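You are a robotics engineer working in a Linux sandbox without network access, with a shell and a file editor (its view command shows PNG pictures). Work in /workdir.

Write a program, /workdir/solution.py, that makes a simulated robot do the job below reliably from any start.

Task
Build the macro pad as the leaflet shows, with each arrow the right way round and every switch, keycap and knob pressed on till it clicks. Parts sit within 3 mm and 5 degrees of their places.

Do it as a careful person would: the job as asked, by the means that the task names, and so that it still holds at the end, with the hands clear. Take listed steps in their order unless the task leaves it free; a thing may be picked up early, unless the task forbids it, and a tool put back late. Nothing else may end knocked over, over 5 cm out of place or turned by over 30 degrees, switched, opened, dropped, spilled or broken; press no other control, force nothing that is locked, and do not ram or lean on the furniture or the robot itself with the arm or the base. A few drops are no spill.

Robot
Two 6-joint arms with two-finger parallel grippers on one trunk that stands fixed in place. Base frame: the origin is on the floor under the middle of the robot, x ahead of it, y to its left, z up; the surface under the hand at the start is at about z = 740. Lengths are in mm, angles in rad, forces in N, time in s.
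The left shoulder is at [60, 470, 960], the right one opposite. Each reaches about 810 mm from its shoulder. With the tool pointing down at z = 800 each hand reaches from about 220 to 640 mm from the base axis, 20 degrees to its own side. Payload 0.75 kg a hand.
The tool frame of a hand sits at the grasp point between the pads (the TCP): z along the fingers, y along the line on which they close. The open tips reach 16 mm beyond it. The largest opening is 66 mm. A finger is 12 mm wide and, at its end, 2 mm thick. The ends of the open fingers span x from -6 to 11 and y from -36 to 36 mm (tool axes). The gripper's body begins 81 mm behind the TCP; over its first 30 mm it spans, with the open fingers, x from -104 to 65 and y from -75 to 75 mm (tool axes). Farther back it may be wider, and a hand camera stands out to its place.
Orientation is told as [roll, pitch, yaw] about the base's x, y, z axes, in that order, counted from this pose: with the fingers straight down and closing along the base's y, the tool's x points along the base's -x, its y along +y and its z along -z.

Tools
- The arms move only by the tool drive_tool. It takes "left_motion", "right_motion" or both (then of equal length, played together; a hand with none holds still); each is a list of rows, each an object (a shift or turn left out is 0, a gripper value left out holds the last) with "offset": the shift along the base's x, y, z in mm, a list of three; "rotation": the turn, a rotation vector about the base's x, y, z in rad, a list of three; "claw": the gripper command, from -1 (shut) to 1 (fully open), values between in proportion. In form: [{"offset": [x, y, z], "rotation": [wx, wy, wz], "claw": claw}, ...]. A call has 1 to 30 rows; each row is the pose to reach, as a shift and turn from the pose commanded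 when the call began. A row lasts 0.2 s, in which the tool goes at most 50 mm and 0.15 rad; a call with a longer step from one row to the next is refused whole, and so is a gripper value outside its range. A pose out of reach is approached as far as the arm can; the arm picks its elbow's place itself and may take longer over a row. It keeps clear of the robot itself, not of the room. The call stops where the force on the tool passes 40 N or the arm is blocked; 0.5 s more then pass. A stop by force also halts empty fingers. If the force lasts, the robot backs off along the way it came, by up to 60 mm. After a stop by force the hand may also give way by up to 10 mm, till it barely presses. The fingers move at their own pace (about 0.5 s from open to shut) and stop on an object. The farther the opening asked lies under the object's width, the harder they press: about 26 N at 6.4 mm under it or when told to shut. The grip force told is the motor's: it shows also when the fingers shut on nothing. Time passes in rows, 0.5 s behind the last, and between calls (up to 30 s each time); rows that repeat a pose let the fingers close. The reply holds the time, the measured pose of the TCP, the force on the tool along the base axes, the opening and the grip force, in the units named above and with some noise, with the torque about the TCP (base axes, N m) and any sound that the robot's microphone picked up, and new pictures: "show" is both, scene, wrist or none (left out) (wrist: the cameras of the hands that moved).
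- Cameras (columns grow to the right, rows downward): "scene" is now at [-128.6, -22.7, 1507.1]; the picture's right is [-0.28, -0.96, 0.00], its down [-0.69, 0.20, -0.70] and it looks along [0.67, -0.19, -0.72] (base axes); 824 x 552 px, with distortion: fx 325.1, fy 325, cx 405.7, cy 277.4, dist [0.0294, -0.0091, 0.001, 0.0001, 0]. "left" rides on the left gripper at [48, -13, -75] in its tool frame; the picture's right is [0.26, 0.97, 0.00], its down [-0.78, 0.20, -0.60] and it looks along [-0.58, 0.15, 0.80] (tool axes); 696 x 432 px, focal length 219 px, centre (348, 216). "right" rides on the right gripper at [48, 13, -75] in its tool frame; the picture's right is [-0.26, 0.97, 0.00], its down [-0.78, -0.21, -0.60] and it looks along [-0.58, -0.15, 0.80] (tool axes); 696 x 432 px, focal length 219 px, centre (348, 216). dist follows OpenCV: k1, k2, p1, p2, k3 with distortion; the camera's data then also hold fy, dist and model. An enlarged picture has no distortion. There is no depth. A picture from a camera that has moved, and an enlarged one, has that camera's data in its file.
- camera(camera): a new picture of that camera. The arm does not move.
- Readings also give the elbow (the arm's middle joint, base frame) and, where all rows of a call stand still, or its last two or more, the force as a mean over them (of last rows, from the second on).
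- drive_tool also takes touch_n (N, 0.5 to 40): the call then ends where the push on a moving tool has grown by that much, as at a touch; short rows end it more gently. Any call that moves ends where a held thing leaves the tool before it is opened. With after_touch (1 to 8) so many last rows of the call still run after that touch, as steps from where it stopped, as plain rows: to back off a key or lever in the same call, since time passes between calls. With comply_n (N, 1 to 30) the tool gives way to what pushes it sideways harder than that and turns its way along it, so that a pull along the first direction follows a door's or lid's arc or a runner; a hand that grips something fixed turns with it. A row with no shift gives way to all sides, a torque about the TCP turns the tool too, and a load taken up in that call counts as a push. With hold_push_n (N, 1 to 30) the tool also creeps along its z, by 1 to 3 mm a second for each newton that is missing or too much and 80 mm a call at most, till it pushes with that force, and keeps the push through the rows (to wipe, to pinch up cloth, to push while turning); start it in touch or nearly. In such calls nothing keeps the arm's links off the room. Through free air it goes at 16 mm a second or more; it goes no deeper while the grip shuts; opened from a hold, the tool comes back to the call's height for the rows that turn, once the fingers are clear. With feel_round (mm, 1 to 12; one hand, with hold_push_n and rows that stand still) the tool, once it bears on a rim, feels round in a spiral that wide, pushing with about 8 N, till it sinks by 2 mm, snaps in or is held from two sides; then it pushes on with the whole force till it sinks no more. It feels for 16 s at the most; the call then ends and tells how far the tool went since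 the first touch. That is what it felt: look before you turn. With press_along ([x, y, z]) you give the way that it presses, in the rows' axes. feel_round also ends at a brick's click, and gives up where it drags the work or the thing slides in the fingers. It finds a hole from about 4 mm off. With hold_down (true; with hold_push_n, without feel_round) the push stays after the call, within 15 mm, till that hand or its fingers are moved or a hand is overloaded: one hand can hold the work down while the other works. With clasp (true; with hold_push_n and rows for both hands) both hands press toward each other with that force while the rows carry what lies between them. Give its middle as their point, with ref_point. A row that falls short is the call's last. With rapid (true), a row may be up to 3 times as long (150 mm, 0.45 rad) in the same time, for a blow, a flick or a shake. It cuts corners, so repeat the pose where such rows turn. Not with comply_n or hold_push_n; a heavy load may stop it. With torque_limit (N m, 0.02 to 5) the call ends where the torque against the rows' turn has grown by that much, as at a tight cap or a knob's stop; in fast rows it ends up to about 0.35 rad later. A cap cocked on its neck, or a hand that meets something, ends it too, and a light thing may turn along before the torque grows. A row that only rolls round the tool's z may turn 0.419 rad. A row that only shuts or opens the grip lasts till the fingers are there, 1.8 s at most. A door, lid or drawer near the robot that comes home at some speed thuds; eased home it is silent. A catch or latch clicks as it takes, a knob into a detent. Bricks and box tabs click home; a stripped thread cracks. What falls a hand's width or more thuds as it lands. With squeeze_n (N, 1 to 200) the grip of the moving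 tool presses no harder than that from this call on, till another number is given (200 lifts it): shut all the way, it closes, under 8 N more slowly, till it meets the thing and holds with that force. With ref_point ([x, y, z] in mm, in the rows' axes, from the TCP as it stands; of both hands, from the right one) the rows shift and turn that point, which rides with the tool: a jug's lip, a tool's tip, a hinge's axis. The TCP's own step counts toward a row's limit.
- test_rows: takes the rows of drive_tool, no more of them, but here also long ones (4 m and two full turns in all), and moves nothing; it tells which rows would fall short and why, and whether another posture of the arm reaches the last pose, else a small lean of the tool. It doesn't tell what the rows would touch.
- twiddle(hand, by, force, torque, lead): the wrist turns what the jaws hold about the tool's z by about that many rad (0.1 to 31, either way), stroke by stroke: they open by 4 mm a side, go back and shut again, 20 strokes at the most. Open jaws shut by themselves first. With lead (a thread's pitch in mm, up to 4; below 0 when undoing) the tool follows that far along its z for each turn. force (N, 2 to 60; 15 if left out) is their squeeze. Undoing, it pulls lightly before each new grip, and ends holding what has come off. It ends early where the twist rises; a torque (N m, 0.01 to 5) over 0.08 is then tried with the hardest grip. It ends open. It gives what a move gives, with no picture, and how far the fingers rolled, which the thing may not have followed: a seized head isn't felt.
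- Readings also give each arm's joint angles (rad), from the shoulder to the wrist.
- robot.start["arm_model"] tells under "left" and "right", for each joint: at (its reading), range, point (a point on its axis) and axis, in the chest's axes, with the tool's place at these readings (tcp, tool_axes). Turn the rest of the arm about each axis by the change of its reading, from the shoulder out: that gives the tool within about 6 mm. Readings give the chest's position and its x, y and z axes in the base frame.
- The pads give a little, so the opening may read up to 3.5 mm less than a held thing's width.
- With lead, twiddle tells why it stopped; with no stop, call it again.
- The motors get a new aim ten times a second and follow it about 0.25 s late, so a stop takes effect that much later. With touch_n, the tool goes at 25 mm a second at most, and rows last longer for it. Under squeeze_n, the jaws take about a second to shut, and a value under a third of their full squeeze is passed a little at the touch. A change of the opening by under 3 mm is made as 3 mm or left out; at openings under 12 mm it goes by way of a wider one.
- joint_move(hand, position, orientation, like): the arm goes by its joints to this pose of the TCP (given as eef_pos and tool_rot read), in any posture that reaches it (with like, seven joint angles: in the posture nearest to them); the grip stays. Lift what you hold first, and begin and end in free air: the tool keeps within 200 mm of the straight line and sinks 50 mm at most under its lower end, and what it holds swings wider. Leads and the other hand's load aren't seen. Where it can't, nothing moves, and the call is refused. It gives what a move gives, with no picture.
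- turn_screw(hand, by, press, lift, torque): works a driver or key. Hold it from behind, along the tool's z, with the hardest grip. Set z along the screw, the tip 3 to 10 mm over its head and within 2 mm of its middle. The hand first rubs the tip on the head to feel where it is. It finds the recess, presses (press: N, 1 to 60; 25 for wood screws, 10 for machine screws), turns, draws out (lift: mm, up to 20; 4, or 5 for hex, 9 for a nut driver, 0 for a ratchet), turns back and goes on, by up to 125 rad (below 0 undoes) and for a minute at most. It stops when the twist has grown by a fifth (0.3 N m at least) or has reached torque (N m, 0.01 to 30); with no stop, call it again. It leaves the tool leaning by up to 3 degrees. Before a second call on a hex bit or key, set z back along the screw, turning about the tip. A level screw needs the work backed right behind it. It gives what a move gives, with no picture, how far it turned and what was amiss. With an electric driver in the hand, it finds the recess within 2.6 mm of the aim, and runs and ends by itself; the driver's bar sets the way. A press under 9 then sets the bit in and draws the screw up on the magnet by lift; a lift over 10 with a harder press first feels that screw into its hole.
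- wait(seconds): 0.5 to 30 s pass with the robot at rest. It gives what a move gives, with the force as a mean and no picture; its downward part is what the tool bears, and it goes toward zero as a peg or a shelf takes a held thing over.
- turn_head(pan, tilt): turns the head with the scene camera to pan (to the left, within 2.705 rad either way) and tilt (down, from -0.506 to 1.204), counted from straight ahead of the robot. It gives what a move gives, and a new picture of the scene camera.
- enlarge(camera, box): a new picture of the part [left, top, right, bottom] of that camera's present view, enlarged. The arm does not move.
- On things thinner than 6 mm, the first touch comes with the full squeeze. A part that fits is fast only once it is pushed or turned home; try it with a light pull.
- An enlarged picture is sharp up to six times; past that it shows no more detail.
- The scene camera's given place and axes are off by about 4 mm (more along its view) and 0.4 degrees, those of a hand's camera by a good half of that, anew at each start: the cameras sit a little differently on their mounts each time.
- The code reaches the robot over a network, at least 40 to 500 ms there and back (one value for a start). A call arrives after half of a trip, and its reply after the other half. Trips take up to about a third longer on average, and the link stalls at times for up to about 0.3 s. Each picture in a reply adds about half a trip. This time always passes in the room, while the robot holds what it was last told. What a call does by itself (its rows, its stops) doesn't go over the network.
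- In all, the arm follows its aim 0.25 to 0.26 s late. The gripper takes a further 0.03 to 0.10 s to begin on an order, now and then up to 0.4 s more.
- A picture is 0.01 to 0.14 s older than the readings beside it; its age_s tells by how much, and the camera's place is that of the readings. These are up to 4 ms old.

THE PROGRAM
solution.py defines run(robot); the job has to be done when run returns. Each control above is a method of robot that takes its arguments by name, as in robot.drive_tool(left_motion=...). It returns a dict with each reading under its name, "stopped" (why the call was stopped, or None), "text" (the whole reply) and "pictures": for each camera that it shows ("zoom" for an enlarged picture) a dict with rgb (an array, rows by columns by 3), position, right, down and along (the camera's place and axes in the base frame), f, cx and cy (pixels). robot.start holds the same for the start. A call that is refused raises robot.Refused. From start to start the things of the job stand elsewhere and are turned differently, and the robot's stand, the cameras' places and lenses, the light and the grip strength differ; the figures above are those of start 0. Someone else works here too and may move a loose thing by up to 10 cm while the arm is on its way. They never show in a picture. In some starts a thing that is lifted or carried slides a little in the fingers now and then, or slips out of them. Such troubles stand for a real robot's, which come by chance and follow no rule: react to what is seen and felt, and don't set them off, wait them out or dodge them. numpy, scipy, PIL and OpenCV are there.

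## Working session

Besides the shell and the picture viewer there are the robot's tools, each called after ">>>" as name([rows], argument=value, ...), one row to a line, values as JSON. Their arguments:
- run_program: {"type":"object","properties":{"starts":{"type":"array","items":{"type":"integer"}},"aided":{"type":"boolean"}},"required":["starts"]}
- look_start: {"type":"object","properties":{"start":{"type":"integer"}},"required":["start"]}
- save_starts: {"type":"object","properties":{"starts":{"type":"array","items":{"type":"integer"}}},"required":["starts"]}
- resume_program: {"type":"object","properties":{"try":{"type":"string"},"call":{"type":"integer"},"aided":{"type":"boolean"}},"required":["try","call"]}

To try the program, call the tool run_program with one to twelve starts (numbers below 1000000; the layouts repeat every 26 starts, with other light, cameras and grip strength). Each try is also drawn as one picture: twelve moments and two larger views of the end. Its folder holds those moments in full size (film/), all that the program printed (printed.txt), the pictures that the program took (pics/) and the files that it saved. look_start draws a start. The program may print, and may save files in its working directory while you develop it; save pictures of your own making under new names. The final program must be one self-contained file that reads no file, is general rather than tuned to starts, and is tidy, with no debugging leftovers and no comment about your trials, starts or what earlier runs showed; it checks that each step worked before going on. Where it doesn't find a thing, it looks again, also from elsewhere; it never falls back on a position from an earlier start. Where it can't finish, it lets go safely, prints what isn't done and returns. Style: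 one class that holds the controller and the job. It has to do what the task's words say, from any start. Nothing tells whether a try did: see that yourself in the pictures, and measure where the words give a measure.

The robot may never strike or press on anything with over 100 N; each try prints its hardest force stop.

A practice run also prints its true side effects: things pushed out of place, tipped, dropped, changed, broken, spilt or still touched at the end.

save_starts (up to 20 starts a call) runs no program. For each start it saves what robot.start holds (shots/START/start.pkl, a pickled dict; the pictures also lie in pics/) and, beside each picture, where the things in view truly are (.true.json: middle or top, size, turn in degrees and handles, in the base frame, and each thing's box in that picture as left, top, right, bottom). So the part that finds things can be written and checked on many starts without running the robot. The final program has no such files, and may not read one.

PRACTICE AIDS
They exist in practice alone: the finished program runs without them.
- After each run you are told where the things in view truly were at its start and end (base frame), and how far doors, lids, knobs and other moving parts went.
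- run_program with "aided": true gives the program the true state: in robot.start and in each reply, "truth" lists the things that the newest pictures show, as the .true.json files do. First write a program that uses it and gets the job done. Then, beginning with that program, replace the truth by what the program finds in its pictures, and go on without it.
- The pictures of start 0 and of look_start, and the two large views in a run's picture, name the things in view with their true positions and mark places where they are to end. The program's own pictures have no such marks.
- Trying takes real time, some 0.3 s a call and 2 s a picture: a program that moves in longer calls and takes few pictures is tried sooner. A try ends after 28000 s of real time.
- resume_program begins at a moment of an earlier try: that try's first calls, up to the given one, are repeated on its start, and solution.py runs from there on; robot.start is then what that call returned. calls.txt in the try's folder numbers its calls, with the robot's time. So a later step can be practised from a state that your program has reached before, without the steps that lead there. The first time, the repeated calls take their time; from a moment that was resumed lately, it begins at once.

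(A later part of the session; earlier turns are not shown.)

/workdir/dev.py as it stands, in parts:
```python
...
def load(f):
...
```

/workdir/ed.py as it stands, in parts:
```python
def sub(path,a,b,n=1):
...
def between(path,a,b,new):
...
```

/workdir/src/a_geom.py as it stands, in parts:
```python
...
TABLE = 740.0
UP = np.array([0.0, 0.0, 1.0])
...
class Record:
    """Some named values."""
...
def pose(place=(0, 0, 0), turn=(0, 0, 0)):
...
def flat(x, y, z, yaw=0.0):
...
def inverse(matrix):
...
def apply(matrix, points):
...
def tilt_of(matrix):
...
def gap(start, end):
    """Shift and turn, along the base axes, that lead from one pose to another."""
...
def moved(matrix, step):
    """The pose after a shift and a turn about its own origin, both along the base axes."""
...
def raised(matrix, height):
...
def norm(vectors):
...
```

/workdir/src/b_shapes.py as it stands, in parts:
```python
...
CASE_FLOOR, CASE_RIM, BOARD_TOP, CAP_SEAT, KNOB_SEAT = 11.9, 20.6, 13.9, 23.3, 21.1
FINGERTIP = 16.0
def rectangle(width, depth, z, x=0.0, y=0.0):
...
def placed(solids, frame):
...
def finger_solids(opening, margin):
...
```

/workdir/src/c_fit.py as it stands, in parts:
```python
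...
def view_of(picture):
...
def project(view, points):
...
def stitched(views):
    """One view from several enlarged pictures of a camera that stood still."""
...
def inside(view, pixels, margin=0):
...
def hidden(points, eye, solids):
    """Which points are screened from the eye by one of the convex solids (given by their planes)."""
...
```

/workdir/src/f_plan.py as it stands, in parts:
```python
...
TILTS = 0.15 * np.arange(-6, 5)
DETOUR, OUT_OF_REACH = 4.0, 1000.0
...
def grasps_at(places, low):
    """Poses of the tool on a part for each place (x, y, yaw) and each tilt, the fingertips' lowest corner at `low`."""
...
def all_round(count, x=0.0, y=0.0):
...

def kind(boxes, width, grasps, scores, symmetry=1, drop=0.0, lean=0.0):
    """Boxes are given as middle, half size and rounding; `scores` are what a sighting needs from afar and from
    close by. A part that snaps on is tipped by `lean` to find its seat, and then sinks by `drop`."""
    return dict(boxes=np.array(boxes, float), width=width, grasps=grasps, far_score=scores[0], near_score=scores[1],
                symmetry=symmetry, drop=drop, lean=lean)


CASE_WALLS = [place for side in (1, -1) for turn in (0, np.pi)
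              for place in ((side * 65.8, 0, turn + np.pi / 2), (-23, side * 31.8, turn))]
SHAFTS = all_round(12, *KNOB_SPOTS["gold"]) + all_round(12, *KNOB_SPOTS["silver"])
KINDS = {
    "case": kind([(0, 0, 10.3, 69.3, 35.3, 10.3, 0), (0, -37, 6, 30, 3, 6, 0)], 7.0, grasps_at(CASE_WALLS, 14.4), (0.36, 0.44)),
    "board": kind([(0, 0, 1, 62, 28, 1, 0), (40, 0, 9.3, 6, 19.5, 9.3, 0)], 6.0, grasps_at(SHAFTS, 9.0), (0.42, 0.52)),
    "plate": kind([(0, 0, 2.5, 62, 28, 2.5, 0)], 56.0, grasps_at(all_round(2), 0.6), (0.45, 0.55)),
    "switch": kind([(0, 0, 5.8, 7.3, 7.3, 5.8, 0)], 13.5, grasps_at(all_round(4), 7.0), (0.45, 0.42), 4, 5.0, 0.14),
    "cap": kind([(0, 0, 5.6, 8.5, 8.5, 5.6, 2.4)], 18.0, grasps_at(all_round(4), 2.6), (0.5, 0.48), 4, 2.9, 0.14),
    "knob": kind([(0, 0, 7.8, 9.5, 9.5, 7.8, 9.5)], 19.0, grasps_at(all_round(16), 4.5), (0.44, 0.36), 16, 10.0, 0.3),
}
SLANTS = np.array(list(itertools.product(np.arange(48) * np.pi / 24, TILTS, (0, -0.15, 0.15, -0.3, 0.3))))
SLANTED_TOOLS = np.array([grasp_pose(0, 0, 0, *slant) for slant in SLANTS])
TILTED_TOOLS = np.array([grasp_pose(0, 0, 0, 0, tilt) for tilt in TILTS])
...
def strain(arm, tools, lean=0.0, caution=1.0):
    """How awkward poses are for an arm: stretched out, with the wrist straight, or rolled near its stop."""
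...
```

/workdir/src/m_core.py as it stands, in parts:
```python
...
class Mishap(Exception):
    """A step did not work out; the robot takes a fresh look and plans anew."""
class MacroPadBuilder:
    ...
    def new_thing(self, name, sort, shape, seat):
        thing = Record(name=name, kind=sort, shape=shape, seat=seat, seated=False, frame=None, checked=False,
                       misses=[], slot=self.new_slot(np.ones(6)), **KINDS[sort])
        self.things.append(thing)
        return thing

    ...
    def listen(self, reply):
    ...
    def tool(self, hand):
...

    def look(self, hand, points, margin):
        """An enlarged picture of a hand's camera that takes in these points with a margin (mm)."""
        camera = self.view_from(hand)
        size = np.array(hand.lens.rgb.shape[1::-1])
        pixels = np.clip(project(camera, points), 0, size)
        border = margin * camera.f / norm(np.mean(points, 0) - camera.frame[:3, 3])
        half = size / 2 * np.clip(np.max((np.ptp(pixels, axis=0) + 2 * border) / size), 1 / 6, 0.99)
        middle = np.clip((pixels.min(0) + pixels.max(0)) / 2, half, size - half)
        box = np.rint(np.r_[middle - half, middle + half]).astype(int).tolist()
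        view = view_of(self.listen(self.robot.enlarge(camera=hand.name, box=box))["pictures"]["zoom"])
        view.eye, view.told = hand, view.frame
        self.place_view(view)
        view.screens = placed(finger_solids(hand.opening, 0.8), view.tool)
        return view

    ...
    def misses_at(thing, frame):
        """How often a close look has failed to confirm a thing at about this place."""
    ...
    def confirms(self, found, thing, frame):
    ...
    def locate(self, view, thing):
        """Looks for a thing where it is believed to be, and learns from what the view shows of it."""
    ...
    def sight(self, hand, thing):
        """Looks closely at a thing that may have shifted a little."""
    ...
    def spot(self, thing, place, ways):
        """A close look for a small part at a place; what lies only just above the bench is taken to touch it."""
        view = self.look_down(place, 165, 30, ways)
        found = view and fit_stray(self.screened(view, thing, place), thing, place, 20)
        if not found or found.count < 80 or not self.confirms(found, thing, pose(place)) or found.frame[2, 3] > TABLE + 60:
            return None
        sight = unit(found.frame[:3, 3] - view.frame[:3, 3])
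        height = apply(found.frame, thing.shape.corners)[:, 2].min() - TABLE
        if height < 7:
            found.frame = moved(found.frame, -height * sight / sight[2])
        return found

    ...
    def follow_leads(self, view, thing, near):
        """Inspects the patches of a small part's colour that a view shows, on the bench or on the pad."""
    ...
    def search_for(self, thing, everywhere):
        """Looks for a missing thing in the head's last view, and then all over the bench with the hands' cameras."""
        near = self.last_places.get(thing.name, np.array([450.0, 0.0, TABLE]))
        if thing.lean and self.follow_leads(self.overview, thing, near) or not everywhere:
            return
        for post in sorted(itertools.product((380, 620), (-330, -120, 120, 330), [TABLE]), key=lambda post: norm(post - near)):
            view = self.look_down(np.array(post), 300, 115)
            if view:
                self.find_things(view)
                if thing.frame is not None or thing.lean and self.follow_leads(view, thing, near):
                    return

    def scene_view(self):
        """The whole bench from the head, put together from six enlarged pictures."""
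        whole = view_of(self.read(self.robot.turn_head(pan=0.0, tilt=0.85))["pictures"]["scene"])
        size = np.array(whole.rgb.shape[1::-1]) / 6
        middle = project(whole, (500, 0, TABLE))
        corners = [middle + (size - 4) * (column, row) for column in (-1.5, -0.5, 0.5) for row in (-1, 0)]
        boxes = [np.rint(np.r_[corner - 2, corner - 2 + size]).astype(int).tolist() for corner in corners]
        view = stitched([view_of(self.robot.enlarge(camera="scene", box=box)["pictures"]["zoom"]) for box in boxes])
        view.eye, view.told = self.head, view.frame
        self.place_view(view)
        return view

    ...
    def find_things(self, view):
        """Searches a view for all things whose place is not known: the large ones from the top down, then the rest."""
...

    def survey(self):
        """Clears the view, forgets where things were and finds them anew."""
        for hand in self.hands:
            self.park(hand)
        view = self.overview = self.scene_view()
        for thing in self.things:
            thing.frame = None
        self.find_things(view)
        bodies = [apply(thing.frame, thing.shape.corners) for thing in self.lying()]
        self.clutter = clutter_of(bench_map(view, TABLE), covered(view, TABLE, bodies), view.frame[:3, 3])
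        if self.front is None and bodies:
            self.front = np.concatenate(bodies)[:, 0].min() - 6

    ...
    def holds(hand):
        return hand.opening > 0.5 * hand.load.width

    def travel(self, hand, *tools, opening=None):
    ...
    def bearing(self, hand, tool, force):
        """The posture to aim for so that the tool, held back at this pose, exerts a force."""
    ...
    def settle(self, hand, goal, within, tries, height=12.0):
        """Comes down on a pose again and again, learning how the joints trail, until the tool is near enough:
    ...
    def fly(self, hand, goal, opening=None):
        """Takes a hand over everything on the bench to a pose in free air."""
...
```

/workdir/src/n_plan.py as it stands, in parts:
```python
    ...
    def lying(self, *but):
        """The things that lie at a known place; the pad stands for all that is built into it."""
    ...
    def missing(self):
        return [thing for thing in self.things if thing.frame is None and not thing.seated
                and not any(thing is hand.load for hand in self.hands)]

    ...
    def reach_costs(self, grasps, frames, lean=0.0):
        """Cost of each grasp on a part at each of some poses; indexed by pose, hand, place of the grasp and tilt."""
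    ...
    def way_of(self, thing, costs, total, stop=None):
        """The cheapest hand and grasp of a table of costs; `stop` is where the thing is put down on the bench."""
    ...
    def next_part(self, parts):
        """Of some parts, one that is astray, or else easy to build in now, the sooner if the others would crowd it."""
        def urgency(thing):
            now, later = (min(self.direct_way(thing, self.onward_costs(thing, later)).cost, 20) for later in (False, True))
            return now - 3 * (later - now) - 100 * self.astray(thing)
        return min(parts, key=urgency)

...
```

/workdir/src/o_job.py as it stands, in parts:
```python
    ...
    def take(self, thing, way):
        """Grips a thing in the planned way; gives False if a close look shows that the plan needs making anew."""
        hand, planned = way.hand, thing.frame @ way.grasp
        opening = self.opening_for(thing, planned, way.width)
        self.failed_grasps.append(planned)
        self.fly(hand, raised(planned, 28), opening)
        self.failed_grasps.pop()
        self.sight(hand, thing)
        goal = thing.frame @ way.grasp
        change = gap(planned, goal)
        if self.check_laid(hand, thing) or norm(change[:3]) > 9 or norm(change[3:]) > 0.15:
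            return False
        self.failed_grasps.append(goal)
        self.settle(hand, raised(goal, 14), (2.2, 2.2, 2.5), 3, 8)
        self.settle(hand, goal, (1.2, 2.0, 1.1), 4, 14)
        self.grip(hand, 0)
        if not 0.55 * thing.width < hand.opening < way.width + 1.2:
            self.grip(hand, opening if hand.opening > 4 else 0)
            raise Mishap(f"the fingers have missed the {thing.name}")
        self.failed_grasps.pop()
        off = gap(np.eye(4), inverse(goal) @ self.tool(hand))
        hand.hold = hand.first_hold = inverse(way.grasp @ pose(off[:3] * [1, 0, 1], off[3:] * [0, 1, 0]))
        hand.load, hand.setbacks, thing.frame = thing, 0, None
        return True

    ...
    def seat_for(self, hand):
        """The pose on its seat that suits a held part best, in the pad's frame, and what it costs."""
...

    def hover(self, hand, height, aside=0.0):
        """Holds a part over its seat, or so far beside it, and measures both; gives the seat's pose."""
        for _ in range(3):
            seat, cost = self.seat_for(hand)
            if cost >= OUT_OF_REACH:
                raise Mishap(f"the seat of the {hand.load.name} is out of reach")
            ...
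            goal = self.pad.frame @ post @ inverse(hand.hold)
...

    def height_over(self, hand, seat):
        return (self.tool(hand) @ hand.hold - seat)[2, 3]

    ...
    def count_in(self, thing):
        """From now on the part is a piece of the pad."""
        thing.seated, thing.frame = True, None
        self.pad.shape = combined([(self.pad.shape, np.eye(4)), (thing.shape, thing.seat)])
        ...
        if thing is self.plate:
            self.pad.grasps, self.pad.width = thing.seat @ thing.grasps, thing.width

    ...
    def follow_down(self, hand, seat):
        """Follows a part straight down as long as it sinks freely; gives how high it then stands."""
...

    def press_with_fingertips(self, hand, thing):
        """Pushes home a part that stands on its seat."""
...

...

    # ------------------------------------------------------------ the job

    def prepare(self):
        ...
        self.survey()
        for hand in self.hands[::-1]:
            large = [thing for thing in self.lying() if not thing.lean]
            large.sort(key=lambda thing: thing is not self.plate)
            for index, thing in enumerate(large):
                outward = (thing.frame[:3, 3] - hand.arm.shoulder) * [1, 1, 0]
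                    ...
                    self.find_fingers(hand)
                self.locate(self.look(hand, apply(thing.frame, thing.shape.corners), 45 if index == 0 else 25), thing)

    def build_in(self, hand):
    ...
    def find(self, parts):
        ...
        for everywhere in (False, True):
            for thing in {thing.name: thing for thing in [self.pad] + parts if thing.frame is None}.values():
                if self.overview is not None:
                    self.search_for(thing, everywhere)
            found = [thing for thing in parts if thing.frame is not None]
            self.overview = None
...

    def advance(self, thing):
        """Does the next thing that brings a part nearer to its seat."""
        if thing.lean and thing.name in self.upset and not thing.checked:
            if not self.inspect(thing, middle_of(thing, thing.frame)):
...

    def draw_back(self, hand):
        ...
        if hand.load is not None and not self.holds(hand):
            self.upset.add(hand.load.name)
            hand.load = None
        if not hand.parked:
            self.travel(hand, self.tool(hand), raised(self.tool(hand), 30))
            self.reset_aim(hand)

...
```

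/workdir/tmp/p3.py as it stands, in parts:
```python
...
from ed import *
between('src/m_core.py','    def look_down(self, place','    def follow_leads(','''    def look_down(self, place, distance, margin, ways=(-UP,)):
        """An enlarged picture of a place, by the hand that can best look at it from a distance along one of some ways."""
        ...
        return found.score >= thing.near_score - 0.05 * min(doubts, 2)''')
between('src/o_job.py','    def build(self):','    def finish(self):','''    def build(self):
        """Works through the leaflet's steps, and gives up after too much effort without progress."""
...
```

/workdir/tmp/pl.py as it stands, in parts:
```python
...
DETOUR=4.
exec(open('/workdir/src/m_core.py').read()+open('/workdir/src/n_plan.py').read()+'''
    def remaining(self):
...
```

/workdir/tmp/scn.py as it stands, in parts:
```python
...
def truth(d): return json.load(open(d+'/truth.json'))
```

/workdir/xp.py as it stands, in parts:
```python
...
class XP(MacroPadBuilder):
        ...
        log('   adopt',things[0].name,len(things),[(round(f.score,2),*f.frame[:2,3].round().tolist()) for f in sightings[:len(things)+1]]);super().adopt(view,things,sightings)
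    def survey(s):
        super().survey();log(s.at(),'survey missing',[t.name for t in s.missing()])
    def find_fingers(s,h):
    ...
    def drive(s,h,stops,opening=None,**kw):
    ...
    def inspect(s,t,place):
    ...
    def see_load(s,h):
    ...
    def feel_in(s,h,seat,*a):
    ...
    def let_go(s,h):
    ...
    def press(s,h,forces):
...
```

```bash
cd /workdir && for n in 77 55; do echo == $n; awk '/take board/{c++} /take plate/{exit} c>=1' runs/039_start$n/log.txt | grep -v "adopt\|  drv" | cut -c1-170 | head -64; done
```

```text
== 77
[26 52s] take board left  tool tilt 0.61 lean 0.0 cost 4.2 at [351. 255. 747.] -73 tilt 9 stop None
     fit 29 112 0.73 447 [-1.3  0.6  1.4  0.6 -0.2  0.3] sd [2.4 2.7 1.1 0.6 0.7 1.2]
      rel 33 [ -0.5 -62.6  40.2  -0.1   0.1  -0.1] F [-0.3 -0.3  1.1] o 4.5
     fit 34 112 0.69 164 [-1.3  1.  -0.3  0.3 -0.   0.9] sd [0.7 1.  1.4 1.7 0.9 0.9]
     fit 34 112 0.69 165 [-1.3  1.  -0.3  0.4 -0.4  1. ] sd [ 4.1  4.4  8.7 11.3  3.7  5.2]
    load [-1.3  1.1 -0.3  0.5 -0.3 -0.8]  
     fit 35 86 0.73 316 [ 1.1 -0.9  0.8 -0.1 -0.1  0.1] sd [2.4 2.4 1.  0.3 0.3 1.2]
      rel 36 [ 1.  -0.1 22.9  0.  -0.1 -0.2] F [ 0.4 -0.7  1.2] o 4.5
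     fit 37 112 0.63 167 [-1.2  1.  -0.4  0.5 -0.5  1. ] sd [0.7 1.  1.4 1.7 0.9 0.9]
     fit 37 112 0.64 168 [-1.2  1.  -0.3  0.5 -0.9  1.1] sd [ 4.1  4.5  8.7 11.3  3.7  5.2]
    load [-1.2  1.  -0.2  1.  -0.4 -0.6]  
      rel 38 [ 0.4 -0.1 10.5 -0.  -0.  -0.1] F [-2.6  1.9  0.7] o 4.5
      rel 39 [ 3.   1.3  5.8  0.1 -0.6  0.2] F [-4.3  3.4  5.1] o 4.5
      rel 40 [ 2.9  0.8  6.4 -0.  -0.5  0.4] F [-0.7 -0.1 -2.7] o 4.5
     fit 43 112 0.69 255 [-1.3 -2.  -2.6 -3.1 -0.2  0.3] sd [2.9 3.  2.3 2.3 1.7 1.6]
     fit 44 86 0.56 266 [ 0.2 -0.4  0.8 -0.1  0.1  0.1] sd [2.3 2.3 1.1 0.3 0.3 1.2]
[44 86s] laid board [ 4.4 -0.5  3.  -0.2 -3.6  0.4] False
[53 94s] survey missing []
[53 94s] take board left  tool tilt 0.36 lean -0.04 cost 1.5 at [462.  61. 754.] -80 tilt 4 stop None
     fit 55 112 0.65 576 [-0.4  0.3  0.3 -0.7  0.3 -0.4] sd [3.6 2.4 4.6 2.4 2.4 1.2]
     fit 56 86 0.64 576 [ 1.3  0.5 -1.4 -0.1 -0.1  0. ] sd [2.4 2.3 0.8 0.3 0.3 1.2]
[56 107s] laid board [ 5.1  0.   3.3 -0.8 -4.8 -0.2] False
      rel 60 [ -0.5 -62.6  41.4   0.   -0.1   0.1] F [ 0.5 -0.6  1.3] o 4.5
     fit 61 112 0.74 720 [-0.5  0.9  0.5  0.5  0.8  0.7] sd [1.  0.9 1.1 1.4 1.3 0.9]
     fit 61 112 0.74 724 [-0.5  0.9  0.6  0.4  0.8  0.7] sd [5.  3.2 6.4 9.  7.7 5.5]
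    load [ 0.8  0.2 -0.8  0.1  0.9 -0.8]  
     fit 62 86 0.76 331 [ 0.2  0.  -0.2 -0.  -0.1  0.2] sd [2.3 2.3 0.8 0.3 0.3 1.2]
      rel 63 [-1.1 -0.2 22.3  0.   0.5 -0.1] F [-0.4  0.2  1.2] o 4.5
     fit 64 112 0.65 709 [-0.5  0.9  0.3  0.5  1.4  0.7] sd [1.  0.9 1.1 1.4 1.3 0.9]
     fit 64 112 0.65 708 [-0.4  0.9  0.1  0.6  1.3  0.9] sd [5.  3.2 6.4 9.1 7.6 5.5]
    load [ 0.9  0.1 -0.6  0.5  1.2 -0.9]  
      rel 65 [ 0.2 -0.1  9.7 -0.1 -0.2  0.1] F [ 0.1 -0.5  0.3] o 4.5
      rel 66 [ 0.   0.2 -0.7 -0.  -0.2  0.1] F [-0.5  1.   3.7] o 4.5
      rel 67 [ 0.4 -0.  -0.6 -0.1 -0.3  0. ] F [ 0.2 -0.2 -1.2] o 4.5
     fit 70 112 0.7 526 [ 0.6  0.1  0.1 -0.   1.  -0.1] sd [2.7 2.8 2.1 2.3 1.7 1.6]
     fit 71 86 0.67 742 [-0.   0.1  0.3  0.   0.1  0. ] sd [2.3 2.3 0.7 0.3 0.3 1.2]
[71 132s] laid board [ 0.1  0.7 -0.9 -1.  -0.1 -0.1] True
[79 139s] survey missing []
== 55
[26 50s] take board left  tool tilt 0.59 lean -0.0 cost 5.9 at [497.  63. 752.] 92 tilt 0 stop None
     fit 29 112 0.72 650 [-4.3 -0.5 -0.1 -0.1  0.3 -0.6] sd [2.6 2.5 1.1 0.4 0.5 1.2]
      rel 33 [-3.3 64.5 37.8  0.3  0.4 -0.2] F [-2.5  2.8  1.3] o 4.5
     fit 34 112 0.72 671 [-0.6  0.5  0.2 -0.1  0.2 -0.7] sd [0.7 1.  1.  1.5 1.2 0.9]
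     fit 34 112 0.72 673 [-0.6  0.5  0.3 -0.1  0.2 -0.6] sd [2.4 5.1 4.4 9.9 6.8 4.9]
    load [ 0.5 -0.2 -0.6  0.6  0.   0.4]  
     fit 35 86 0.88 184 [ 1.1  0.8 -0.8  0.1 -0.1 -0.1] sd [2.4 2.5 1.4 0.3 0.3 1.2]
      rel 36 [-0.2 -0.6 25.1 -0.1 -0.2 -0.1] F [ 1.1 -0.5  0.6] o 4.5
     fit 37 112 0.64 673 [-0.6  0.5  0.   0.5  0.3 -0.7] sd [0.7 1.  1.  1.5 1.2 0.9]
     fit 37 112 0.64 674 [-0.6  0.5  0.   0.5  0.4 -0.7] sd [2.5 5.1 4.4 9.9 6.9 4.9]
    load [ 0.6 -0.2 -0.5  0.4  0.6  0.6]  
      rel 38 [ 1.3 -3.5 13.5 -0.4 -0.4 -0.2] F [-1.2  0.9  1.5] o 4.5
      rel 39 [ 0.1 -0.4 10.7  0.1  0.   0.1] F [-3.3  3.2  1.2] o 4.5
      rel 40 [ 3.  -3.1  8.  -0.6 -0.5  0.1] F [-4.   4.2  7. ] o 4.5
      rel 41 [ 4.4 -4.5 12.3 -0.7 -0.6  0.3] F [ 0.2 -0.6 -1.9] o 4.5
     fit 44 112 0.64 545 [ 4.5 -1.   0.3  0.9  0.5 -0.4] sd [3.  3.1 2.3 2.3 1.7 1.6]
     fit 45 86 0.54 290 [-0.5  0.8  1.1 -0.3  0.   0.2] sd [2.3 2.4 1.  0.3 0.3 1.3]
[45 87s] laid board [ 8.1 -5.6  7.7  0.5 -0.1 -0.6] False
[53 94s] survey missing []
[53 94s] take board right  tool tilt 0.3 lean -0.01 cost 3.7 at [462. -57. 754.] 2 tilt 0 stop None
     fit 55 112 0.65 474 [-2.9  1.4  4.1  1.6 -0.   0.1] sd [4.3 2.4 5.5 2.4 2.4 1.2]
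[55 106s] laid board [ 9.7 -2.6  6.3  1.2 -0.2 -0.4] False
      rel 59 [ -0.6 -62.1  41.5  -0.1   0.2   0.2] F [0.3 0.5 0.4] o 4.5
     fit 60 112 0.73 568 [ 0.8  2.   0.1 -0.4  0.  -2. ] sd [0.9 0.9 1.1 1.2 1.5 0.9]
     fit 60 112 0.73 569 [ 0.8  2.   0.2 -0.5  0.  -2. ] sd [3.5 4.7 6.4 6.6 9.8 5.5]
    load [-1.7  1.3  0.4  0.9  0.3  1.8]  
     fit 61 86 0.78 370 [ 1.7 -0.1 -0.9  0.   0.1 -0.2] sd [2.4 2.4 0.9 0.3 0.3 1.2]
      rel 62 [-0.6 -0.3 22.7 -0.1  0.1 -0.1] F [-0.4  0.2  0.6] o 4.5
     fit 63 112 0.74 574 [ 0.7  2.   0.3 -1.1  0.5 -2. ] sd [0.9 0.9 1.1 1.2 1.5 0.9]
     fit 63 112 0.74 573 [ 0.7  2.   0.2 -1.1  0.5 -2. ] sd [3.4 4.8 6.4 6.8 9.6 5.5]
    load [-1.7  1.3  0.3  1.2  1.   1.7]  
      rel 64 [ 0.4 -0.   9.6  0.2  0.2 -0.1] F [-0.2  0.4  0.2] o 4.5
      rel 65 [ 0.4  0.2  0.1  0.1 -0.2  0.2] F [0.8 1.4 1.3] o 4.5
      rel 66 [ 0.5  0.2 -0.  -0.  -0.3  0.2] F [ 2.7  2.7 -2. ] o 4.5
     fit 69 112 0.68 416 [-0.5  0.1 -1.4 -0.5 -0.1 -0.2] sd [2.8 2.9 2.2 2.3 1.7 1.6]
     fit 70 86 0.59 550 [ 0.   0.5 -0.3 -0.2 -0.2 -0.2] sd [2.3 2.3 0.8 0.3 0.3 1.2]
[70 130s] laid board [ 0.  -0.3 -1.1 -0.3 -0.1  0.2] True
[78 137s] survey missing []
```

```bash
cd /workdir && awk '/take/{c++} c>=1' runs/039_start60/log.txt | grep -v "adopt" | cut -c1-170 | head -44; grep "station" runs/039_start60/log.txt; python3 - <<'EOF'
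import json
for l in open('/workdir/runs/039_start60/truth.jsonl'):
    n,t=json.loads(l)
    if n<70:
        print(n,[(x['name'][:10],x['centre'],x.get('yaw'),x.get('tilt')) for x in t if 'case' in x['name'] or 'circuit' in x['name']])
EOF
```

```text
[26 58s] take switch left  tool tilt 0.15 lean 0.0 cost 5.2 at [368.  14. 740.] 23 tilt 0 stop (array([308., -24.]), 22)
      drv 27 [-1.5  0.4 -1.5  0.3  0.  -0. ] F [-1.6  1.6  1.8] o 30.9
     fit 28 120 0.66 343 [ 0.7  1.3 -0.6 -0.4  0.4  0.6] sd [2.9 2.5 3.2 0.4 0.5 4.3]
      drv 29 [ 0.4  1.4 -1.3  0.2 -0.  -0.2] F [0.1 1.1 1. ] o 30.9
      drv 30 [-0.3  0.5  0.5 -0.   0.1  0.1] F [-0.2 -0.6  0.7] o 30.9
      drv 31 [0.1 0.6 0.1 0.1 0.  0.3] F [-0.2  0.   5.4] o 12.2
      drv 32 [ 0.6 -0.3 -2.8 -0.1  0.2 -0. ] F [-0.4 -1.   0.1] o 12.0
     fit 33 120 0.67 267 [-0.5  0.5 -0.2 -0.6  1.6  0.3] sd [0.6 1.  0.5 1.6 1.  0.9]
     fit 33 120 0.69 267 [-0.6  0.5 -0.2 -0.8  2.1 -0.1] sd [ 1.5  3.4  3.  10.7  4.8  5.7]
    load [ 0.7 -0.3  0.1  1.6  0.  -0.6]  
      drv 34 [-0.2  0.1  1.1 -0.1 -0.1  0.1] F [-0.3  0.   7.1] o 12.0
      drv 35 [-0.1 -0.1  0.3 -0.  -0.   0. ] F [ 0.9 -3.8 -2.1] o 12.0
      drv 36 [-0.5 -0.   0.5 -0.  -0.   0. ] F [ 1.7 -2.1 -2.6] o 16.9
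      drv 37 [ 0.9 -1.6  1.5  0.1 -0.  -0.1] F [ 0.8 -0.5 -1.7] o 16.9
[37 87s] take switch left  tool tilt 0.0 lean 0.0 cost 6.2 at [395.  55. 740.] 22 tilt 0 stop (array([396.,  96.]), 6)
      drv 38 [-0.5 -0.1 -1.9 -0.1 -0.   0.1] F [0.  1.  0.6] o 30.9
     fit 39 120 0.69 373 [-0.6  0.7 -0.4 -0.3  0.6  0.3] sd [2.6 2.6 1.  0.4 0.4 4.3]
      drv 40 [-0.6  0.3 -0.2  0.1 -0.  -0.1] F [-0.1 -0.4  1. ] o 30.9
      drv 41 [-0.7  0.2  0.5 -0.  -0.   0.3] F [-0.3  0.8  1.1] o 30.9
      drv 42 [-0.8  0.3  0.1 -0.1 -0.  -0.2] F [-2.4  2.2  4.5] o 12.0
      drv 43 [-1.1  1.  -0.5  0.3  0.3 -0.2] F [-1.   0.2  0.8] o 12.0
     fit 44 120 0.68 250 [-0.2  0.4 -0.3 -0.3  1.2  0.3] sd [0.4 1.  0.5 1.7 0.9 0.9]
     fit 44 120 0.69 253 [-0.3  0.4 -0.3 -0.3  1.6  0.2] sd [ 0.7  3.6  3.  11.4  2.6  5.7]
    load [ 0.4 -0.1  0.3  1.2 -0.2 -0.3]  
      drv 45 [-0.1  0.3  0.6  0.1  0.   0.1] F [-1.5  1.7  6.8] o 12.0
      drv 46 [-0.9  0.9  0.1  0.3  0.2  0. ] F [ 1.5 -1.3  2. ] o 12.0
      drv 47 [-0.9  0.8  0.1  0.2  0.2  0. ] F [ 0.7 -1.3 -0.3] o 16.9
      drv 48 [-0.5  0.9  1.1  0.1 -0.1  0.2] F [ 0.7 -1.1 -1.8] o 16.9
[48 110s] take case left  tool tilt 0.45 lean -0.0 cost 64.8 at [514.  15. 739.] -56 tilt 0 stop (array([414.,   6.]), 30)
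      drv 49 [ 0.3  0.6  0.1  0.1 -0.1 -0.1] F [-0.7 -0.9  1.2] o 25.0
     fit 50 86 0.11 630 [ 3.1 13.7 -2.7  0.3 -0.   0.2] sd [2.8 3.1 1.4 0.3 0.4 1.2]
[50 113s] MISHAP the case is not where it was
[50 113s] RECOVER
      drv 51 [ 0.6  0.1  0.4 -0.1  0.   0. ] F [ 0.3  0.6 -2. ] o 25.0
      drv 53 [-1.8 -1.6  1.5 -0.2 -0.2  0.2] F [ 2.3  0.7 -0.4] o 25.0
[60 123s] survey missing ['switch']
[60 123s] take board left  tool tilt 0.62 lean -0.42 cost 3.8 at [337. 196. 747.] 179 tilt 25 stop None
      drv 61 [-0.   0.4 -1.4  0.2  0.2  0.3] F [ 0.1 -0.6  0.7] o 25.0
     fit 62 112 0.73 371 [ 0.2  1.1  1.5  0.9 -0.1  0.3] sd [3.8 2.8 5.6 2.4 2.4 1.2]
      drv 63 [ 0.1 -0.6  0.4 -0.  -0.1 -0.1] F [-2.8  1.6  1.5] o 25.0
      drv 64 [ 2.1  0.2  0.  -0.  -0.1  0.1] F [-1.8  0.9  0.6] o 25.0
      drv 65 [-0.7 -0.3 -0.4 -0.  -0.1 -0. ] F [-0.2  0.9  1.7] o 25.0
      drv 66 [-0.5 -0.4 -1.2 -0.   0.  -0. ] F [-2.8  2.2  1. ] o 10.7
      drv 67 [ 0.2 -0.6 -1.3 -0.  -0.2  0. ] F [-0.6  0.7  0.6] o 23.7
[26 58s] station 64.8 stay [111.9] pad [514.  15.] -56 cpu 4
[108 226s] station 50.2 stay [76.7] pad [503.  66.] -55 cpu 4
[147 317s] station 39.6 stay [40.] pad [421. -22.] -16 cpu 3
1 [('macro pad ', [509.0, 13.0, 750.0], -56.0, 0), ('keypad cir', [336.0, 199.0, 760.0], 179.0, 24)]
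2 [('macro pad ', [509.0, 13.0, 750.0], -56.0, 0), ('keypad cir', [336.0, 199.0, 760.0], 179.0, 24)]
3 [('macro pad ', [509.0, 13.0, 750.0], -56.0, 0), ('keypad cir', [336.0, 199.0, 760.0], 179.0, 24)]
4 [('macro pad ', [509.0, 13.0, 750.0], -56.0, 0), ('keypad cir', [336.0, 199.0, 760.0], 179.0, 24)]
5 [('macro pad ', [509.0, 13.0, 750.0], -56.0, 0), ('keypad cir', [336.0, 199.0, 760.0], 179.0, 24)]
6 [('macro pad ', [509.0, 13.0, 750.0], -56.0, 0), ('keypad cir', [336.0, 199.0, 760.0], 179.0, 24)]
7 [('macro pad ', [509.0, 13.0, 750.0], -56.0, 0), ('keypad cir', [336.0, 199.0, 760.0], 179.0, 24)]
8 [('macro pad ', [509.0, 13.0, 750.0], -56.0, 0), ('keypad cir', [336.0, 199.0, 760.0], 179.0, 24)]
9 [('macro pad ', [509.0, 13.0, 750.0], -56.0, 0), ('keypad cir', [336.0, 199.0, 760.0], 179.0, 24)]
10 [('macro pad ', [509.0, 13.0, 750.0], -56.0, 0), ('keypad cir', [336.0, 199.0, 760.0], 179.0, 24)]
11 [('macro pad ', [509.0, 13.0, 750.0], -56.0, 0), ('keypad cir', [336.0, 199.0, 760.0], 179.0, 24)]
12 [('macro pad ', [509.0, 13.0, 750.0], -56.0, 0), ('keypad cir', [336.0, 199.0, 760.0], 179.0, 24)]
13 [('macro pad ', [509.0, 13.0, 750.0], -56.0, 0), ('keypad cir', [336.0, 199.0, 760.0], 179.0, 24)]
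14 [('macro pad ', [509.0, 13.0, 750.0], -56.0, 0), ('keypad cir', [336.0, 199.0, 760.0], 179.0, 24)]
15 [('macro pad ', [501.0, 64.0, 750.0], -55.0, 0), ('keypad cir', [336.0, 199.0, 760.0], 179.0, 24)]
16 [('macro pad ', [501.0, 64.0, 750.0], -55.0, 0), ('keypad cir', [336.0, 199.0, 760.0], 179.0, 24)]
17 [('macro pad ', [501.0, 64.0, 750.0], -55.0, 0), ('keypad cir', [336.0, 199.0, 760.0], 179.0, 24)]
18 [('macro pad ', [501.0, 64.0, 750.0], -55.0, 0), ('keypad cir', [336.0, 199.0, 760.0], 179.0, 24)]
19 [('macro pad ', [501.0, 64.0, 750.0], -55.0, 0), ('keypad cir', [336.0, 199.0, 760.0], 179.0, 24)]
20 [('macro pad ', [501.0, 64.0, 750.0], -55.0, 0), ('keypad cir', [336.0, 199.0, 760.0], 179.0, 24)]
21 [('macro pad ', [501.0, 64.0, 750.0], -55.0, 0), ('keypad cir', [336.0, 199.0, 760.0], 179.0, 24)]
22 [('macro pad ', [501.0, 64.0, 750.0], -55.0, 0), ('keypad cir', [336.0, 199.0, 760.0], 179.0, 24)]
23 [('macro pad ', [501.0, 64.0, 750.0], -55.0, 0), ('keypad cir', [336.0, 199.0, 760.0], 179.0, 24)]
24 [('macro pad ', [501.0, 64.0, 750.0], -55.0, 0), ('keypad cir', [336.0, 199.0, 760.0], 179.0, 24)]
25 [('macro pad ', [501.0, 64.0, 750.0], -55.0, 0), ('keypad cir', [336.0, 199.0, 760.0], 179.0, 24)]
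26 [('macro pad ', [501.0, 64.0, 750.0], -55.0, 0), ('keypad cir', [336.0, 199.0, 760.0], 179.0, 24)]
27 [('macro pad ', [501.0, 64.0, 750.0], -55.0, 0), ('keypad cir', [336.0, 199.0, 760.0], 179.0, 24)]
28 [('macro pad ', [501.0, 64.0, 750.0], -55.0, 0), ('keypad cir', [336.0, 199.0, 760.0], 179.0, 24)]
29 [('macro pad ', [501.0, 64.0, 750.0], -55.0, 0), ('keypad cir', [336.0, 199.0, 760.0], 179.0, 24)]
30 [('macro pad ', [501.0, 64.0, 750.0], -55.0, 0), ('keypad cir', [336.0, 199.0, 760.0], 179.0, 24)]
31 [('macro pad ', [501.0, 64.0, 750.0], -55.0, 0), ('keypad cir', [336.0, 199.0, 760.0], 179.0, 24)]
32 [('macro pad ', [501.0, 64.0, 750.0], -55.0, 0), ('keypad cir', [336.0, 199.0, 760.0], 179.0, 24)]
33 [('macro pad ', [501.0, 64.0, 750.0], -55.0, 0), ('keypad cir', [336.0, 199.0, 760.0], 179.0, 24)]
34 [('macro pad ', [501.0, 64.0, 750.0], -55.0, 0), ('keypad cir', [336.0, 199.0, 760.0], 179.0, 24)]
35 [('macro pad ', [501.0, 64.0, 750.0], -55.0, 0), ('keypad cir', [336.0, 199.0, 760.0], 179.0, 24)]
36 [('macro pad ', [501.0, 64.0, 750.0], -55.0, 0), ('keypad cir', [336.0, 199.0, 760.0], 179.0, 24)]
37 [('macro pad ', [501.0, 64.0, 750.0], -55.0, 0), ('keypad cir', [336.0, 199.0, 760.0], 179.0, 24)]
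38 [('macro pad ', [501.0, 64.0, 750.0], -55.0, 0), ('keypad cir', [336.0, 199.0, 760.0], 179.0, 24)]
39 [('macro pad ', [501.0, 64.0, 750.0], -55.0, 0), ('keypad cir', [336.0, 199.0, 760.0], 179.0, 24)]
40 [('macro pad ', [501.0, 64.0, 750.0], -55.0, 0), ('keypad cir', [336.0, 199.0, 760.0], 179.0, 24)]
41 [('macro pad ', [501.0, 64.0, 750.0], -55.0, 0), ('keypad cir', [336.0, 199.0, 760.0], 179.0, 24)]
42 [('macro pad ', [501.0, 64.0, 750.0], -55.0, 0), ('keypad cir', [336.0, 199.0, 760.0], 179.0, 24)]
43 [('macro pad ', [501.0, 64.0, 750.0], -55.0, 0), ('keypad cir', [336.0, 199.0, 760.0], 179.0, 24)]
44 [('macro pad ', [501.0, 64.0, 750.0], -55.0, 0), ('keypad cir', [336.0, 199.0, 760.0], 179.0, 24)]
45 [('macro pad ', [501.0, 64.0, 750.0], -55.0, 0), ('keypad cir', [336.0, 199.0, 760.0], 179.0, 24)]
46 [('macro pad ', [501.0, 64.0, 750.0], -55.0, 0), ('keypad cir', [336.0, 199.0, 760.0], 179.0, 24)]
47 [('macro pad ', [501.0, 64.0, 750.0], -55.0, 0), ('keypad cir', [336.0, 199.0, 760.0], 179.0, 24)]
48 [('macro pad ', [501.0, 64.0, 750.0], -55.0, 0), ('keypad cir', [336.0, 199.0, 760.0], 179.0, 24)]
49 [('macro pad ', [501.0, 64.0, 750.0], -55.0, 0), ('keypad cir', [336.0, 199.0, 760.0], 179.0, 24)]
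50 [('macro pad ', [501.0, 64.0, 750.0], -55.0, 0), ('keypad cir', [336.0, 199.0, 760.0], 179.0, 24)]
51 [('macro pad ', [501.0, 64.0, 750.0], -55.0, 0), ('keypad cir', [336.0, 199.0, 760.0], 179.0, 24)]
52 [('macro pad ', [501.0, 64.0, 750.0], -55.0, 0), ('keypad cir', [336.0, 199.0, 760.0], 179.0, 24)]
53 [('macro pad ', [501.0, 64.0, 750.0], -55.0, 0), ('keypad cir', [336.0, 199.0, 760.0], 179.0, 24)]
54 [('macro pad ', [501.0, 64.0, 750.0], -55.0, 0), ('keypad cir', [336.0, 199.0, 760.0], 179.0, 24)]
55 [('macro pad ', [501.0, 64.0, 750.0], -55.0, 0), ('keypad cir', [336.0, 199.0, 760.0], 179.0, 24)]
56 [('macro pad ', [501.0, 64.0, 750.0], -55.0, 0), ('keypad cir', [336.0, 199.0, 760.0], 179.0, 24)]
57 [('macro pad ', [501.0, 64.0, 750.0], -55.0, 0), ('keypad cir', [336.0, 199.0, 760.0], 179.0, 24)]
58 [('macro pad ', [501.0, 64.0, 750.0], -55.0, 0), ('keypad cir', [336.0, 199.0, 760.0], 179.0, 24)]
59 [('macro pad ', [501.0, 64.0, 750.0], -55.0, 0), ('keypad cir', [336.0, 199.0, 760.0], 179.0, 24)]
60 [('macro pad ', [501.0, 64.0, 750.0], -55.0, 0), ('keypad cir', [336.0, 199.0, 760.0], 179.0, 24)]
61 [('macro pad ', [501.0, 64.0, 750.0], -55.0, 0), ('keypad cir', [336.0, 199.0, 760.0], 179.0, 24)]
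62 [('macro pad ', [501.0, 64.0, 750.0], -55.0, 0), ('keypad cir', [336.0, 199.0, 760.0], 179.0, 24)]
63 [('macro pad ', [501.0, 64.0, 750.0], -55.0, 0), ('keypad cir', [336.0, 199.0, 760.0], 179.0, 24)]
64 [('macro pad ', [501.0, 64.0, 750.0], -55.0, 0), ('keypad cir', [336.0, 199.0, 760.0], 179.0, 24)]
65 [('macro pad ', [501.0, 64.0, 750.0], -55.0, 0), ('keypad cir', [336.0, 199.0, 760.0], 179.0, 24)]
66 [('macro pad ', [501.0, 64.0, 750.0], -55.0, 0), ('keypad cir', [336.0, 199.0, 760.0], 179.0, 23)]
67 [('macro pad ', [501.0, 64.0, 750.0], -55.0, 0), ('keypad cir', [336.0, 199.0, 760.0], 179.0, 23)]
68 [('macro pad ', [501.0, 64.0, 750.0], -55.0, 0), ('keypad cir', [336.0, 199.0, 760.0], 179.0, 23)]
69 [('macro pad ', [501.0, 64.0, 750.0], -55.0, 0), ('keypad cir', [336.0, 199.0, 760.0], 179.0, 23)]
```

```bash
cd /workdir && cat > tmp/p4.py <<'EOF'
import sys;sys.path.insert(0,'/workdir')
from ed import *
# thinnest grip
sub('src/f_plan.py','''def kind(boxes, width, grasps, scores, symmetry=1, drop=0.0, lean=0.0):
    """Boxes are given as middle, half size and rounding; `scores` are what a sighting needs from afar and from
    close by. A part that snaps on is tipped by `lean` to find its seat, and then sinks by `drop`."""
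    return dict(boxes=np.array(boxes, float), width=width, grasps=grasps, far_score=scores[0], near_score=scores[1],
                symmetry=symmetry, drop=drop, lean=lean)''','''def kind(boxes, widths, grasps, scores, symmetry=1, drop=0.0, lean=0.0):
    """Boxes are given as middle, half size and rounding; `widths` are the part's at its grasps and the least opening
    that a grip on it can read; `scores` are what a sighting needs from afar and from close by. A part that snaps on
    is tipped by `lean` to find its seat, and then sinks by `drop`."""
    return dict(boxes=np.array(boxes, float), width=widths[0], least=widths[1], grasps=grasps, far_score=scores[0],
                near_score=scores[1], symmetry=symmetry, drop=drop, lean=lean)''')
between('src/f_plan.py','KINDS = {','SLANTS =','''KINDS = {
    "case": kind([(0, 0, 10.3, 69.3, 35.3, 10.3, 0), (0, -37, 6, 30, 3, 6, 0)], (7, 3.5), grasps_at(CASE_WALLS, 14.4),
                 (0.36, 0.44)),
    "board": kind([(0, 0, 1, 62, 28, 1, 0), (40, 0, 9.3, 6, 19.5, 9.3, 0)], (6, 3), grasps_at(SHAFTS, 9.6), (0.42, 0.52)),
    "plate": kind([(0, 0, 2.5, 62, 28, 2.5, 0)], (56, 50), grasps_at(all_round(2), 0.6), (0.45, 0.55)),
    "switch": kind([(0, 0, 5.8, 7.3, 7.3, 5.8, 0)], (13.5, 8), grasps_at(all_round(4), 7.0), (0.45, 0.42), 4, 5.0, 0.14),
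    "cap": kind([(0, 0, 5.6, 8.5, 8.5, 5.6, 2.4)], (18, 8.5), grasps_at(all_round(4), 2.6), (0.5, 0.48), 4, 2.9, 0.14),
    "knob": kind([(0, 0, 7.8, 9.5, 9.5, 7.8, 9.5)], (19, 13), grasps_at(all_round(16), 4.5), (0.44, 0.36), 16, 10.0, 0.3),
}
''')
sub('src/m_core.py','return hand.opening > 0.5 * hand.load.width','return hand.opening > 0.85 * hand.load.least')
sub('src/o_job.py','if not 0.55 * thing.width < hand.opening < way.width + 1.2:','if not thing.least < hand.opening < way.width + 1.2:')
sub('src/o_job.py','self.pad.grasps, self.pad.width = thing.seat @ thing.grasps, thing.width','self.pad.grasps, self.pad.width, self.pad.least = thing.seat @ thing.grasps, thing.width, thing.least')
sub('src/o_job.py','hand.load, hand.setbacks, thing.frame = thing, 0, None','hand.load, hand.setbacks, thing.frame, thing.presses = thing, 0, None, 0')
sub('src/m_core.py','''seated=False, frame=None, checked=False,
                       misses=[],''','''frame=None, checked=False, standing=False,
                       seated=False, presses=0, misses=[],''')
sub('src/m_core.py','''        if not found or found.count < 80 or not self.confirms(found, thing, pose(place)) or found.frame[2, 3] > TABLE + 60:
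            return None''','''        needed = 0.42 - 0.02 * min(self.misses_at(thing, pose(place)), 3)
        if not found or found.count < 80 or found.score < needed or found.frame[2, 3] > TABLE + 60:
            return None''')
sub('src/m_core.py','''        """Looks for a missing thing in the head's last view, and then all over the bench with the hands' cameras."""''',
'''        """Looks for a missing thing in the head's last view, and then all over the bench and the pad from close by."""''')
sub('src/m_core.py','''                if thing.frame is not None or thing.lean and self.follow_leads(view, thing, near):
                    return
''','''                if thing.frame is not None or thing.lean and self.follow_leads(view, thing, near):
                    return
        if thing.lean and self.pad.frame is not None:
            for place in apply(self.pad.frame, list(itertools.product((-48, -16, 16, 48), (-16, 16), [CASE_RIM + 8]))):
                if self.inspect(thing, place):
                    return
''')
sub('src/m_core.py','''        view = stitched([view_of(self.robot.enlarge(camera="scene", box=box)["pictures"]["zoom"]) for box in boxes])''',
'''        view = stitched([self.enlarged(self.head, box) for box in boxes])''')
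sub('src/m_core.py','''        view = view_of(self.listen(self.robot.enlarge(camera=hand.name, box=box))["pictures"]["zoom"])
''','''        view = self.enlarged(hand, box)
''')
sub('src/m_core.py','''    def look(self, hand, points, margin):''','''    def enlarged(self, eye, box):
        return view_of(self.listen(self.robot.enlarge(camera=eye.name, box=box))["pictures"]["zoom"])

    def look(self, hand, points, margin):''')
sub('src/m_core.py','''    def survey(self):
        """Clears the view, forgets where things were and finds them anew."""''','''    def survey(self, just_seen=()):
        """Clears the view, forgets where things were and finds them anew."""''')
sub('src/m_core.py','''        for thing in self.things:
            thing.frame = None
        self.find_things(view)''','''        for thing in self.lying(*just_seen):
            thing.frame = None
        self.find_things(view)''')
sub('src/n_plan.py','''thing.frame is None and not thing.seated
''','''thing.frame is None and not thing.seated and not thing.standing
''')
sub('src/n_plan.py','''        return min(parts, key=urgency)''','''
        return next((thing for thing in parts if thing.standing), None) or min(parts, key=urgency)''')
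between('src/o_job.py','    def hover(self','    def height_over(','''    def blind_share(self, hand, tool):
        """How much of the pad's rim a hand's camera could not see from a pose, past the fingers and their load."""
        view = Record(frame=tool @ hand.mount, f=hand.lens.f, middle=hand.lens.middle, rgb=hand.lens.rgb)
        corners = apply(self.pad.frame, rectangle(132, 64, CASE_RIM))
        rim = np.linspace(corners, np.roll(corners, 1, 0), 8, endpoint=False).reshape(-1, 3)
        screens = placed(finger_solids(hand.opening, 0.8), tool) + placed(hand.load.shape.solids, tool @ hand.hold)
        return np.mean(hidden(rim, view.frame[:3, 3], screens) | ~inside(view, project(view, rim)))

    def hover(self, hand, height, aside=0.0):
        """Holds a part over its seat, or about so far beside it, and measures both; gives the seat's pose."""
        offsets = [(0, 0), (0, 1), (0, -1)] + list(itertools.product((-0.8, 0.8), (-0.8, 0, 0.8)))
        for _ in range(3):
            seat, cost = self.seat_for(hand)
            if cost >= OUT_OF_REACH:
                raise Mishap(f"the seat of the {hand.load.name} is out of reach")
            posts = np.array([seat @ flat(x * aside, y * aside, height) @ inverse(hand.hold) for x, y in offsets])
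            blind = np.array([self.blind_share(hand, tool) for tool in self.pad.frame @ posts])
            post = posts[np.argmin(strain(hand.arm, self.pad.frame @ posts, 0, 0.5) + 15 * blind ** 2 + norm(offsets))]
            goal, hold = self.pad.frame @ post, hand.hold
            self.fly(hand, goal)
            if not self.see_load(hand):
                raise Mishap(f"the {hand.load.name} sits badly in the fingers")
            self.sight(hand, self.pad)
            change = gap(goal @ hold, self.pad.frame @ post @ hold @ inverse(hand.hold) @ hold)
            if norm(change[:3]) < 9 and norm(change[3:]) < 0.1:
                break
        return self.pad.frame @ seat

''')
sub('src/o_job.py','''change = gap(goal @ hold, self.pad.frame @ post @ hold @ inverse(hand.hold) @ hold)''','''change = gap(goal @ hand.hold, self.pad.frame @ post @ hold)''')
between('src/o_job.py','    def press_with_fingertips(','    # ------------------------------------------------------------ the job','''    def stands_on_seat(self, thing, frame):
        """Whether a switch or a knob has sunk onto its seat, where it would jam if it were pulled off again."""
        if thing.kind not in ("switch", "knob") or self.pad.frame is None:
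            return False
        offset = inverse(self.pad.frame @ thing.seat) @ frame
        return norm(offset[:2, 3]) < 6 and offset[2, 3] < 0.55 * thing.drop and tilt_of(offset) < 0.35

    def press_home(self, thing):
        """Pushes with the shut fingertips on a part that stands on its seat."""
        seat, top = self.pad.frame @ thing.seat, thing.shape.corners[:, 2].max()
        way = self.way_of(thing, self.reach_costs(thing.grasps, seat[None])[0] + (TILTS / 0.2) ** 2, 0)
        hand, tip = way.hand, apply(way.grasp, (3.5 - np.clip(40 * way.grasp[2, 0], -4.9, 4.9), 0, FINGERTIP))
        touch = thing.seat @ moved(way.grasp, (top + 1) * UP - tip)
        self.fly(hand, raised(self.pad.frame @ touch, 20), 0)
        self.sight(hand, self.pad)
        goal = self.pad.frame @ touch
        self.settle(hand, raised(goal, 6), (1.5, 1.5, 2.5), 3, 12)
        self.drive(hand, [self.bearing(hand, raised(goal, height), -force * UP)
                          for height, force in ((4, 0), (2, 0), (0, 0), (-1, 1), (-3, 2), (-3, 2), (-3, 2))])
        self.press(hand, (9, 16, 22, 27))
        thing.presses += 1
        thing.standing = thing.presses < 3 and (self.tool(hand) - goal)[2, 3] > -5
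        if self.snapped:
            self.count_in(thing)
        self.drive(hand, [hand.angles] * 2)
        self.travel(hand, raised(self.tool(hand), 25))
        if not self.snapped:
            raise Mishap(f"the {thing.name} does not snap")

    def leave_on_seat(self, hand):
        """Lets go of a part that has snapped on or stands on its seat, and tells if it did."""
        thing = hand.load
        if self.snapped and not thing.seated:
            self.count_in(thing)
        thing.standing = not thing.seated and self.stands_on_seat(thing, self.tool(hand) @ hand.hold)
        if thing.seated or thing.standing:
            self.let_go(hand)
        return hand.load is None

    def snap_on(self, hand):
        thing = hand.load
        for _ in range(3):
            seat = self.hover(hand, thing.drop + 20)
            self.feel_in(hand, seat)
            if self.follow_down(hand, seat) < 7:
                self.press(hand, (7, 14) if thing.kind == "knob" else (7, 14, 20))
            if self.leave_on_seat(hand):
                return
            self.drive(hand, [hand.angles] * 2)
            self.travel(hand, raised(self.tool(hand), thing.drop + 4))
        hand.setbacks += 1
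        raise Mishap(f"the {thing.name} does not find its seat")

''')
sub('src/o_job.py','thing.seated, thing.frame = True, None','thing.seated, thing.standing, thing.frame = True, False, None')
sub('src/o_job.py','''        hand.load, hand.setbacks, thing.frame, thing.presses = thing, 0, None, 0''','''        hand.load, hand.setbacks, thing.frame, thing.presses, self.snapped = thing, 0, None, 0, False''')
sub('src/o_job.py','''        for hand in self.hands[::-1]:
            large = [thing for thing in self.lying() if not thing.lean]
            large.sort(key=lambda thing: thing is not self.plate)
''','''        large = sorted((thing for thing in self.lying() if not thing.lean), key=lambda thing: thing is not self.plate)
        for hand in self.hands[::-1]:
            seen = []
''')
sub('src/o_job.py','''                self.locate(self.look(hand, apply(thing.frame, thing.shape.corners), 45 if index == 0 else 25), thing)
''','''                if self.locate(self.look(hand, apply(thing.frame, thing.shape.corners), 45 if index == 0 else 25), thing):
                    seen.append(thing)
        self.survey(seen)
''')
sub('src/o_job.py','''for thing in [self.pad] + parts if thing.frame is None}.values():''','''for thing in [self.pad] + parts if thing in self.missing()}.values():''')
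sub('src/o_job.py','''found = [thing for thing in parts if thing.frame is not None]''','''found = [thing for thing in parts if thing not in self.missing()]''')
sub('src/o_job.py','''        if thing.lean and thing.name in self.upset and not thing.checked:''','''        if thing.standing or thing.presses < 3 and self.stands_on_seat(thing, thing.frame):
            thing.standing, thing.frame = True, None
            return self.press_home(thing)
        if thing.lean and thing.name in self.upset and not thing.checked:''')
sub('src/o_job.py','''            self.upset.add(hand.load.name)
            hand.load = None
''','''            self.upset.add(hand.load.name)
            hand.load = None
        if hand.load is not None and hand.load.lean:
            self.leave_on_seat(hand)
''')
sub('xp.py','''    def survey(s):
        super().survey();''','''    def survey(s,*a):
        super().survey(*a);''')
EOF
python3 tmp/p4.py && ./mk.sh
```

```text
(no output)
```

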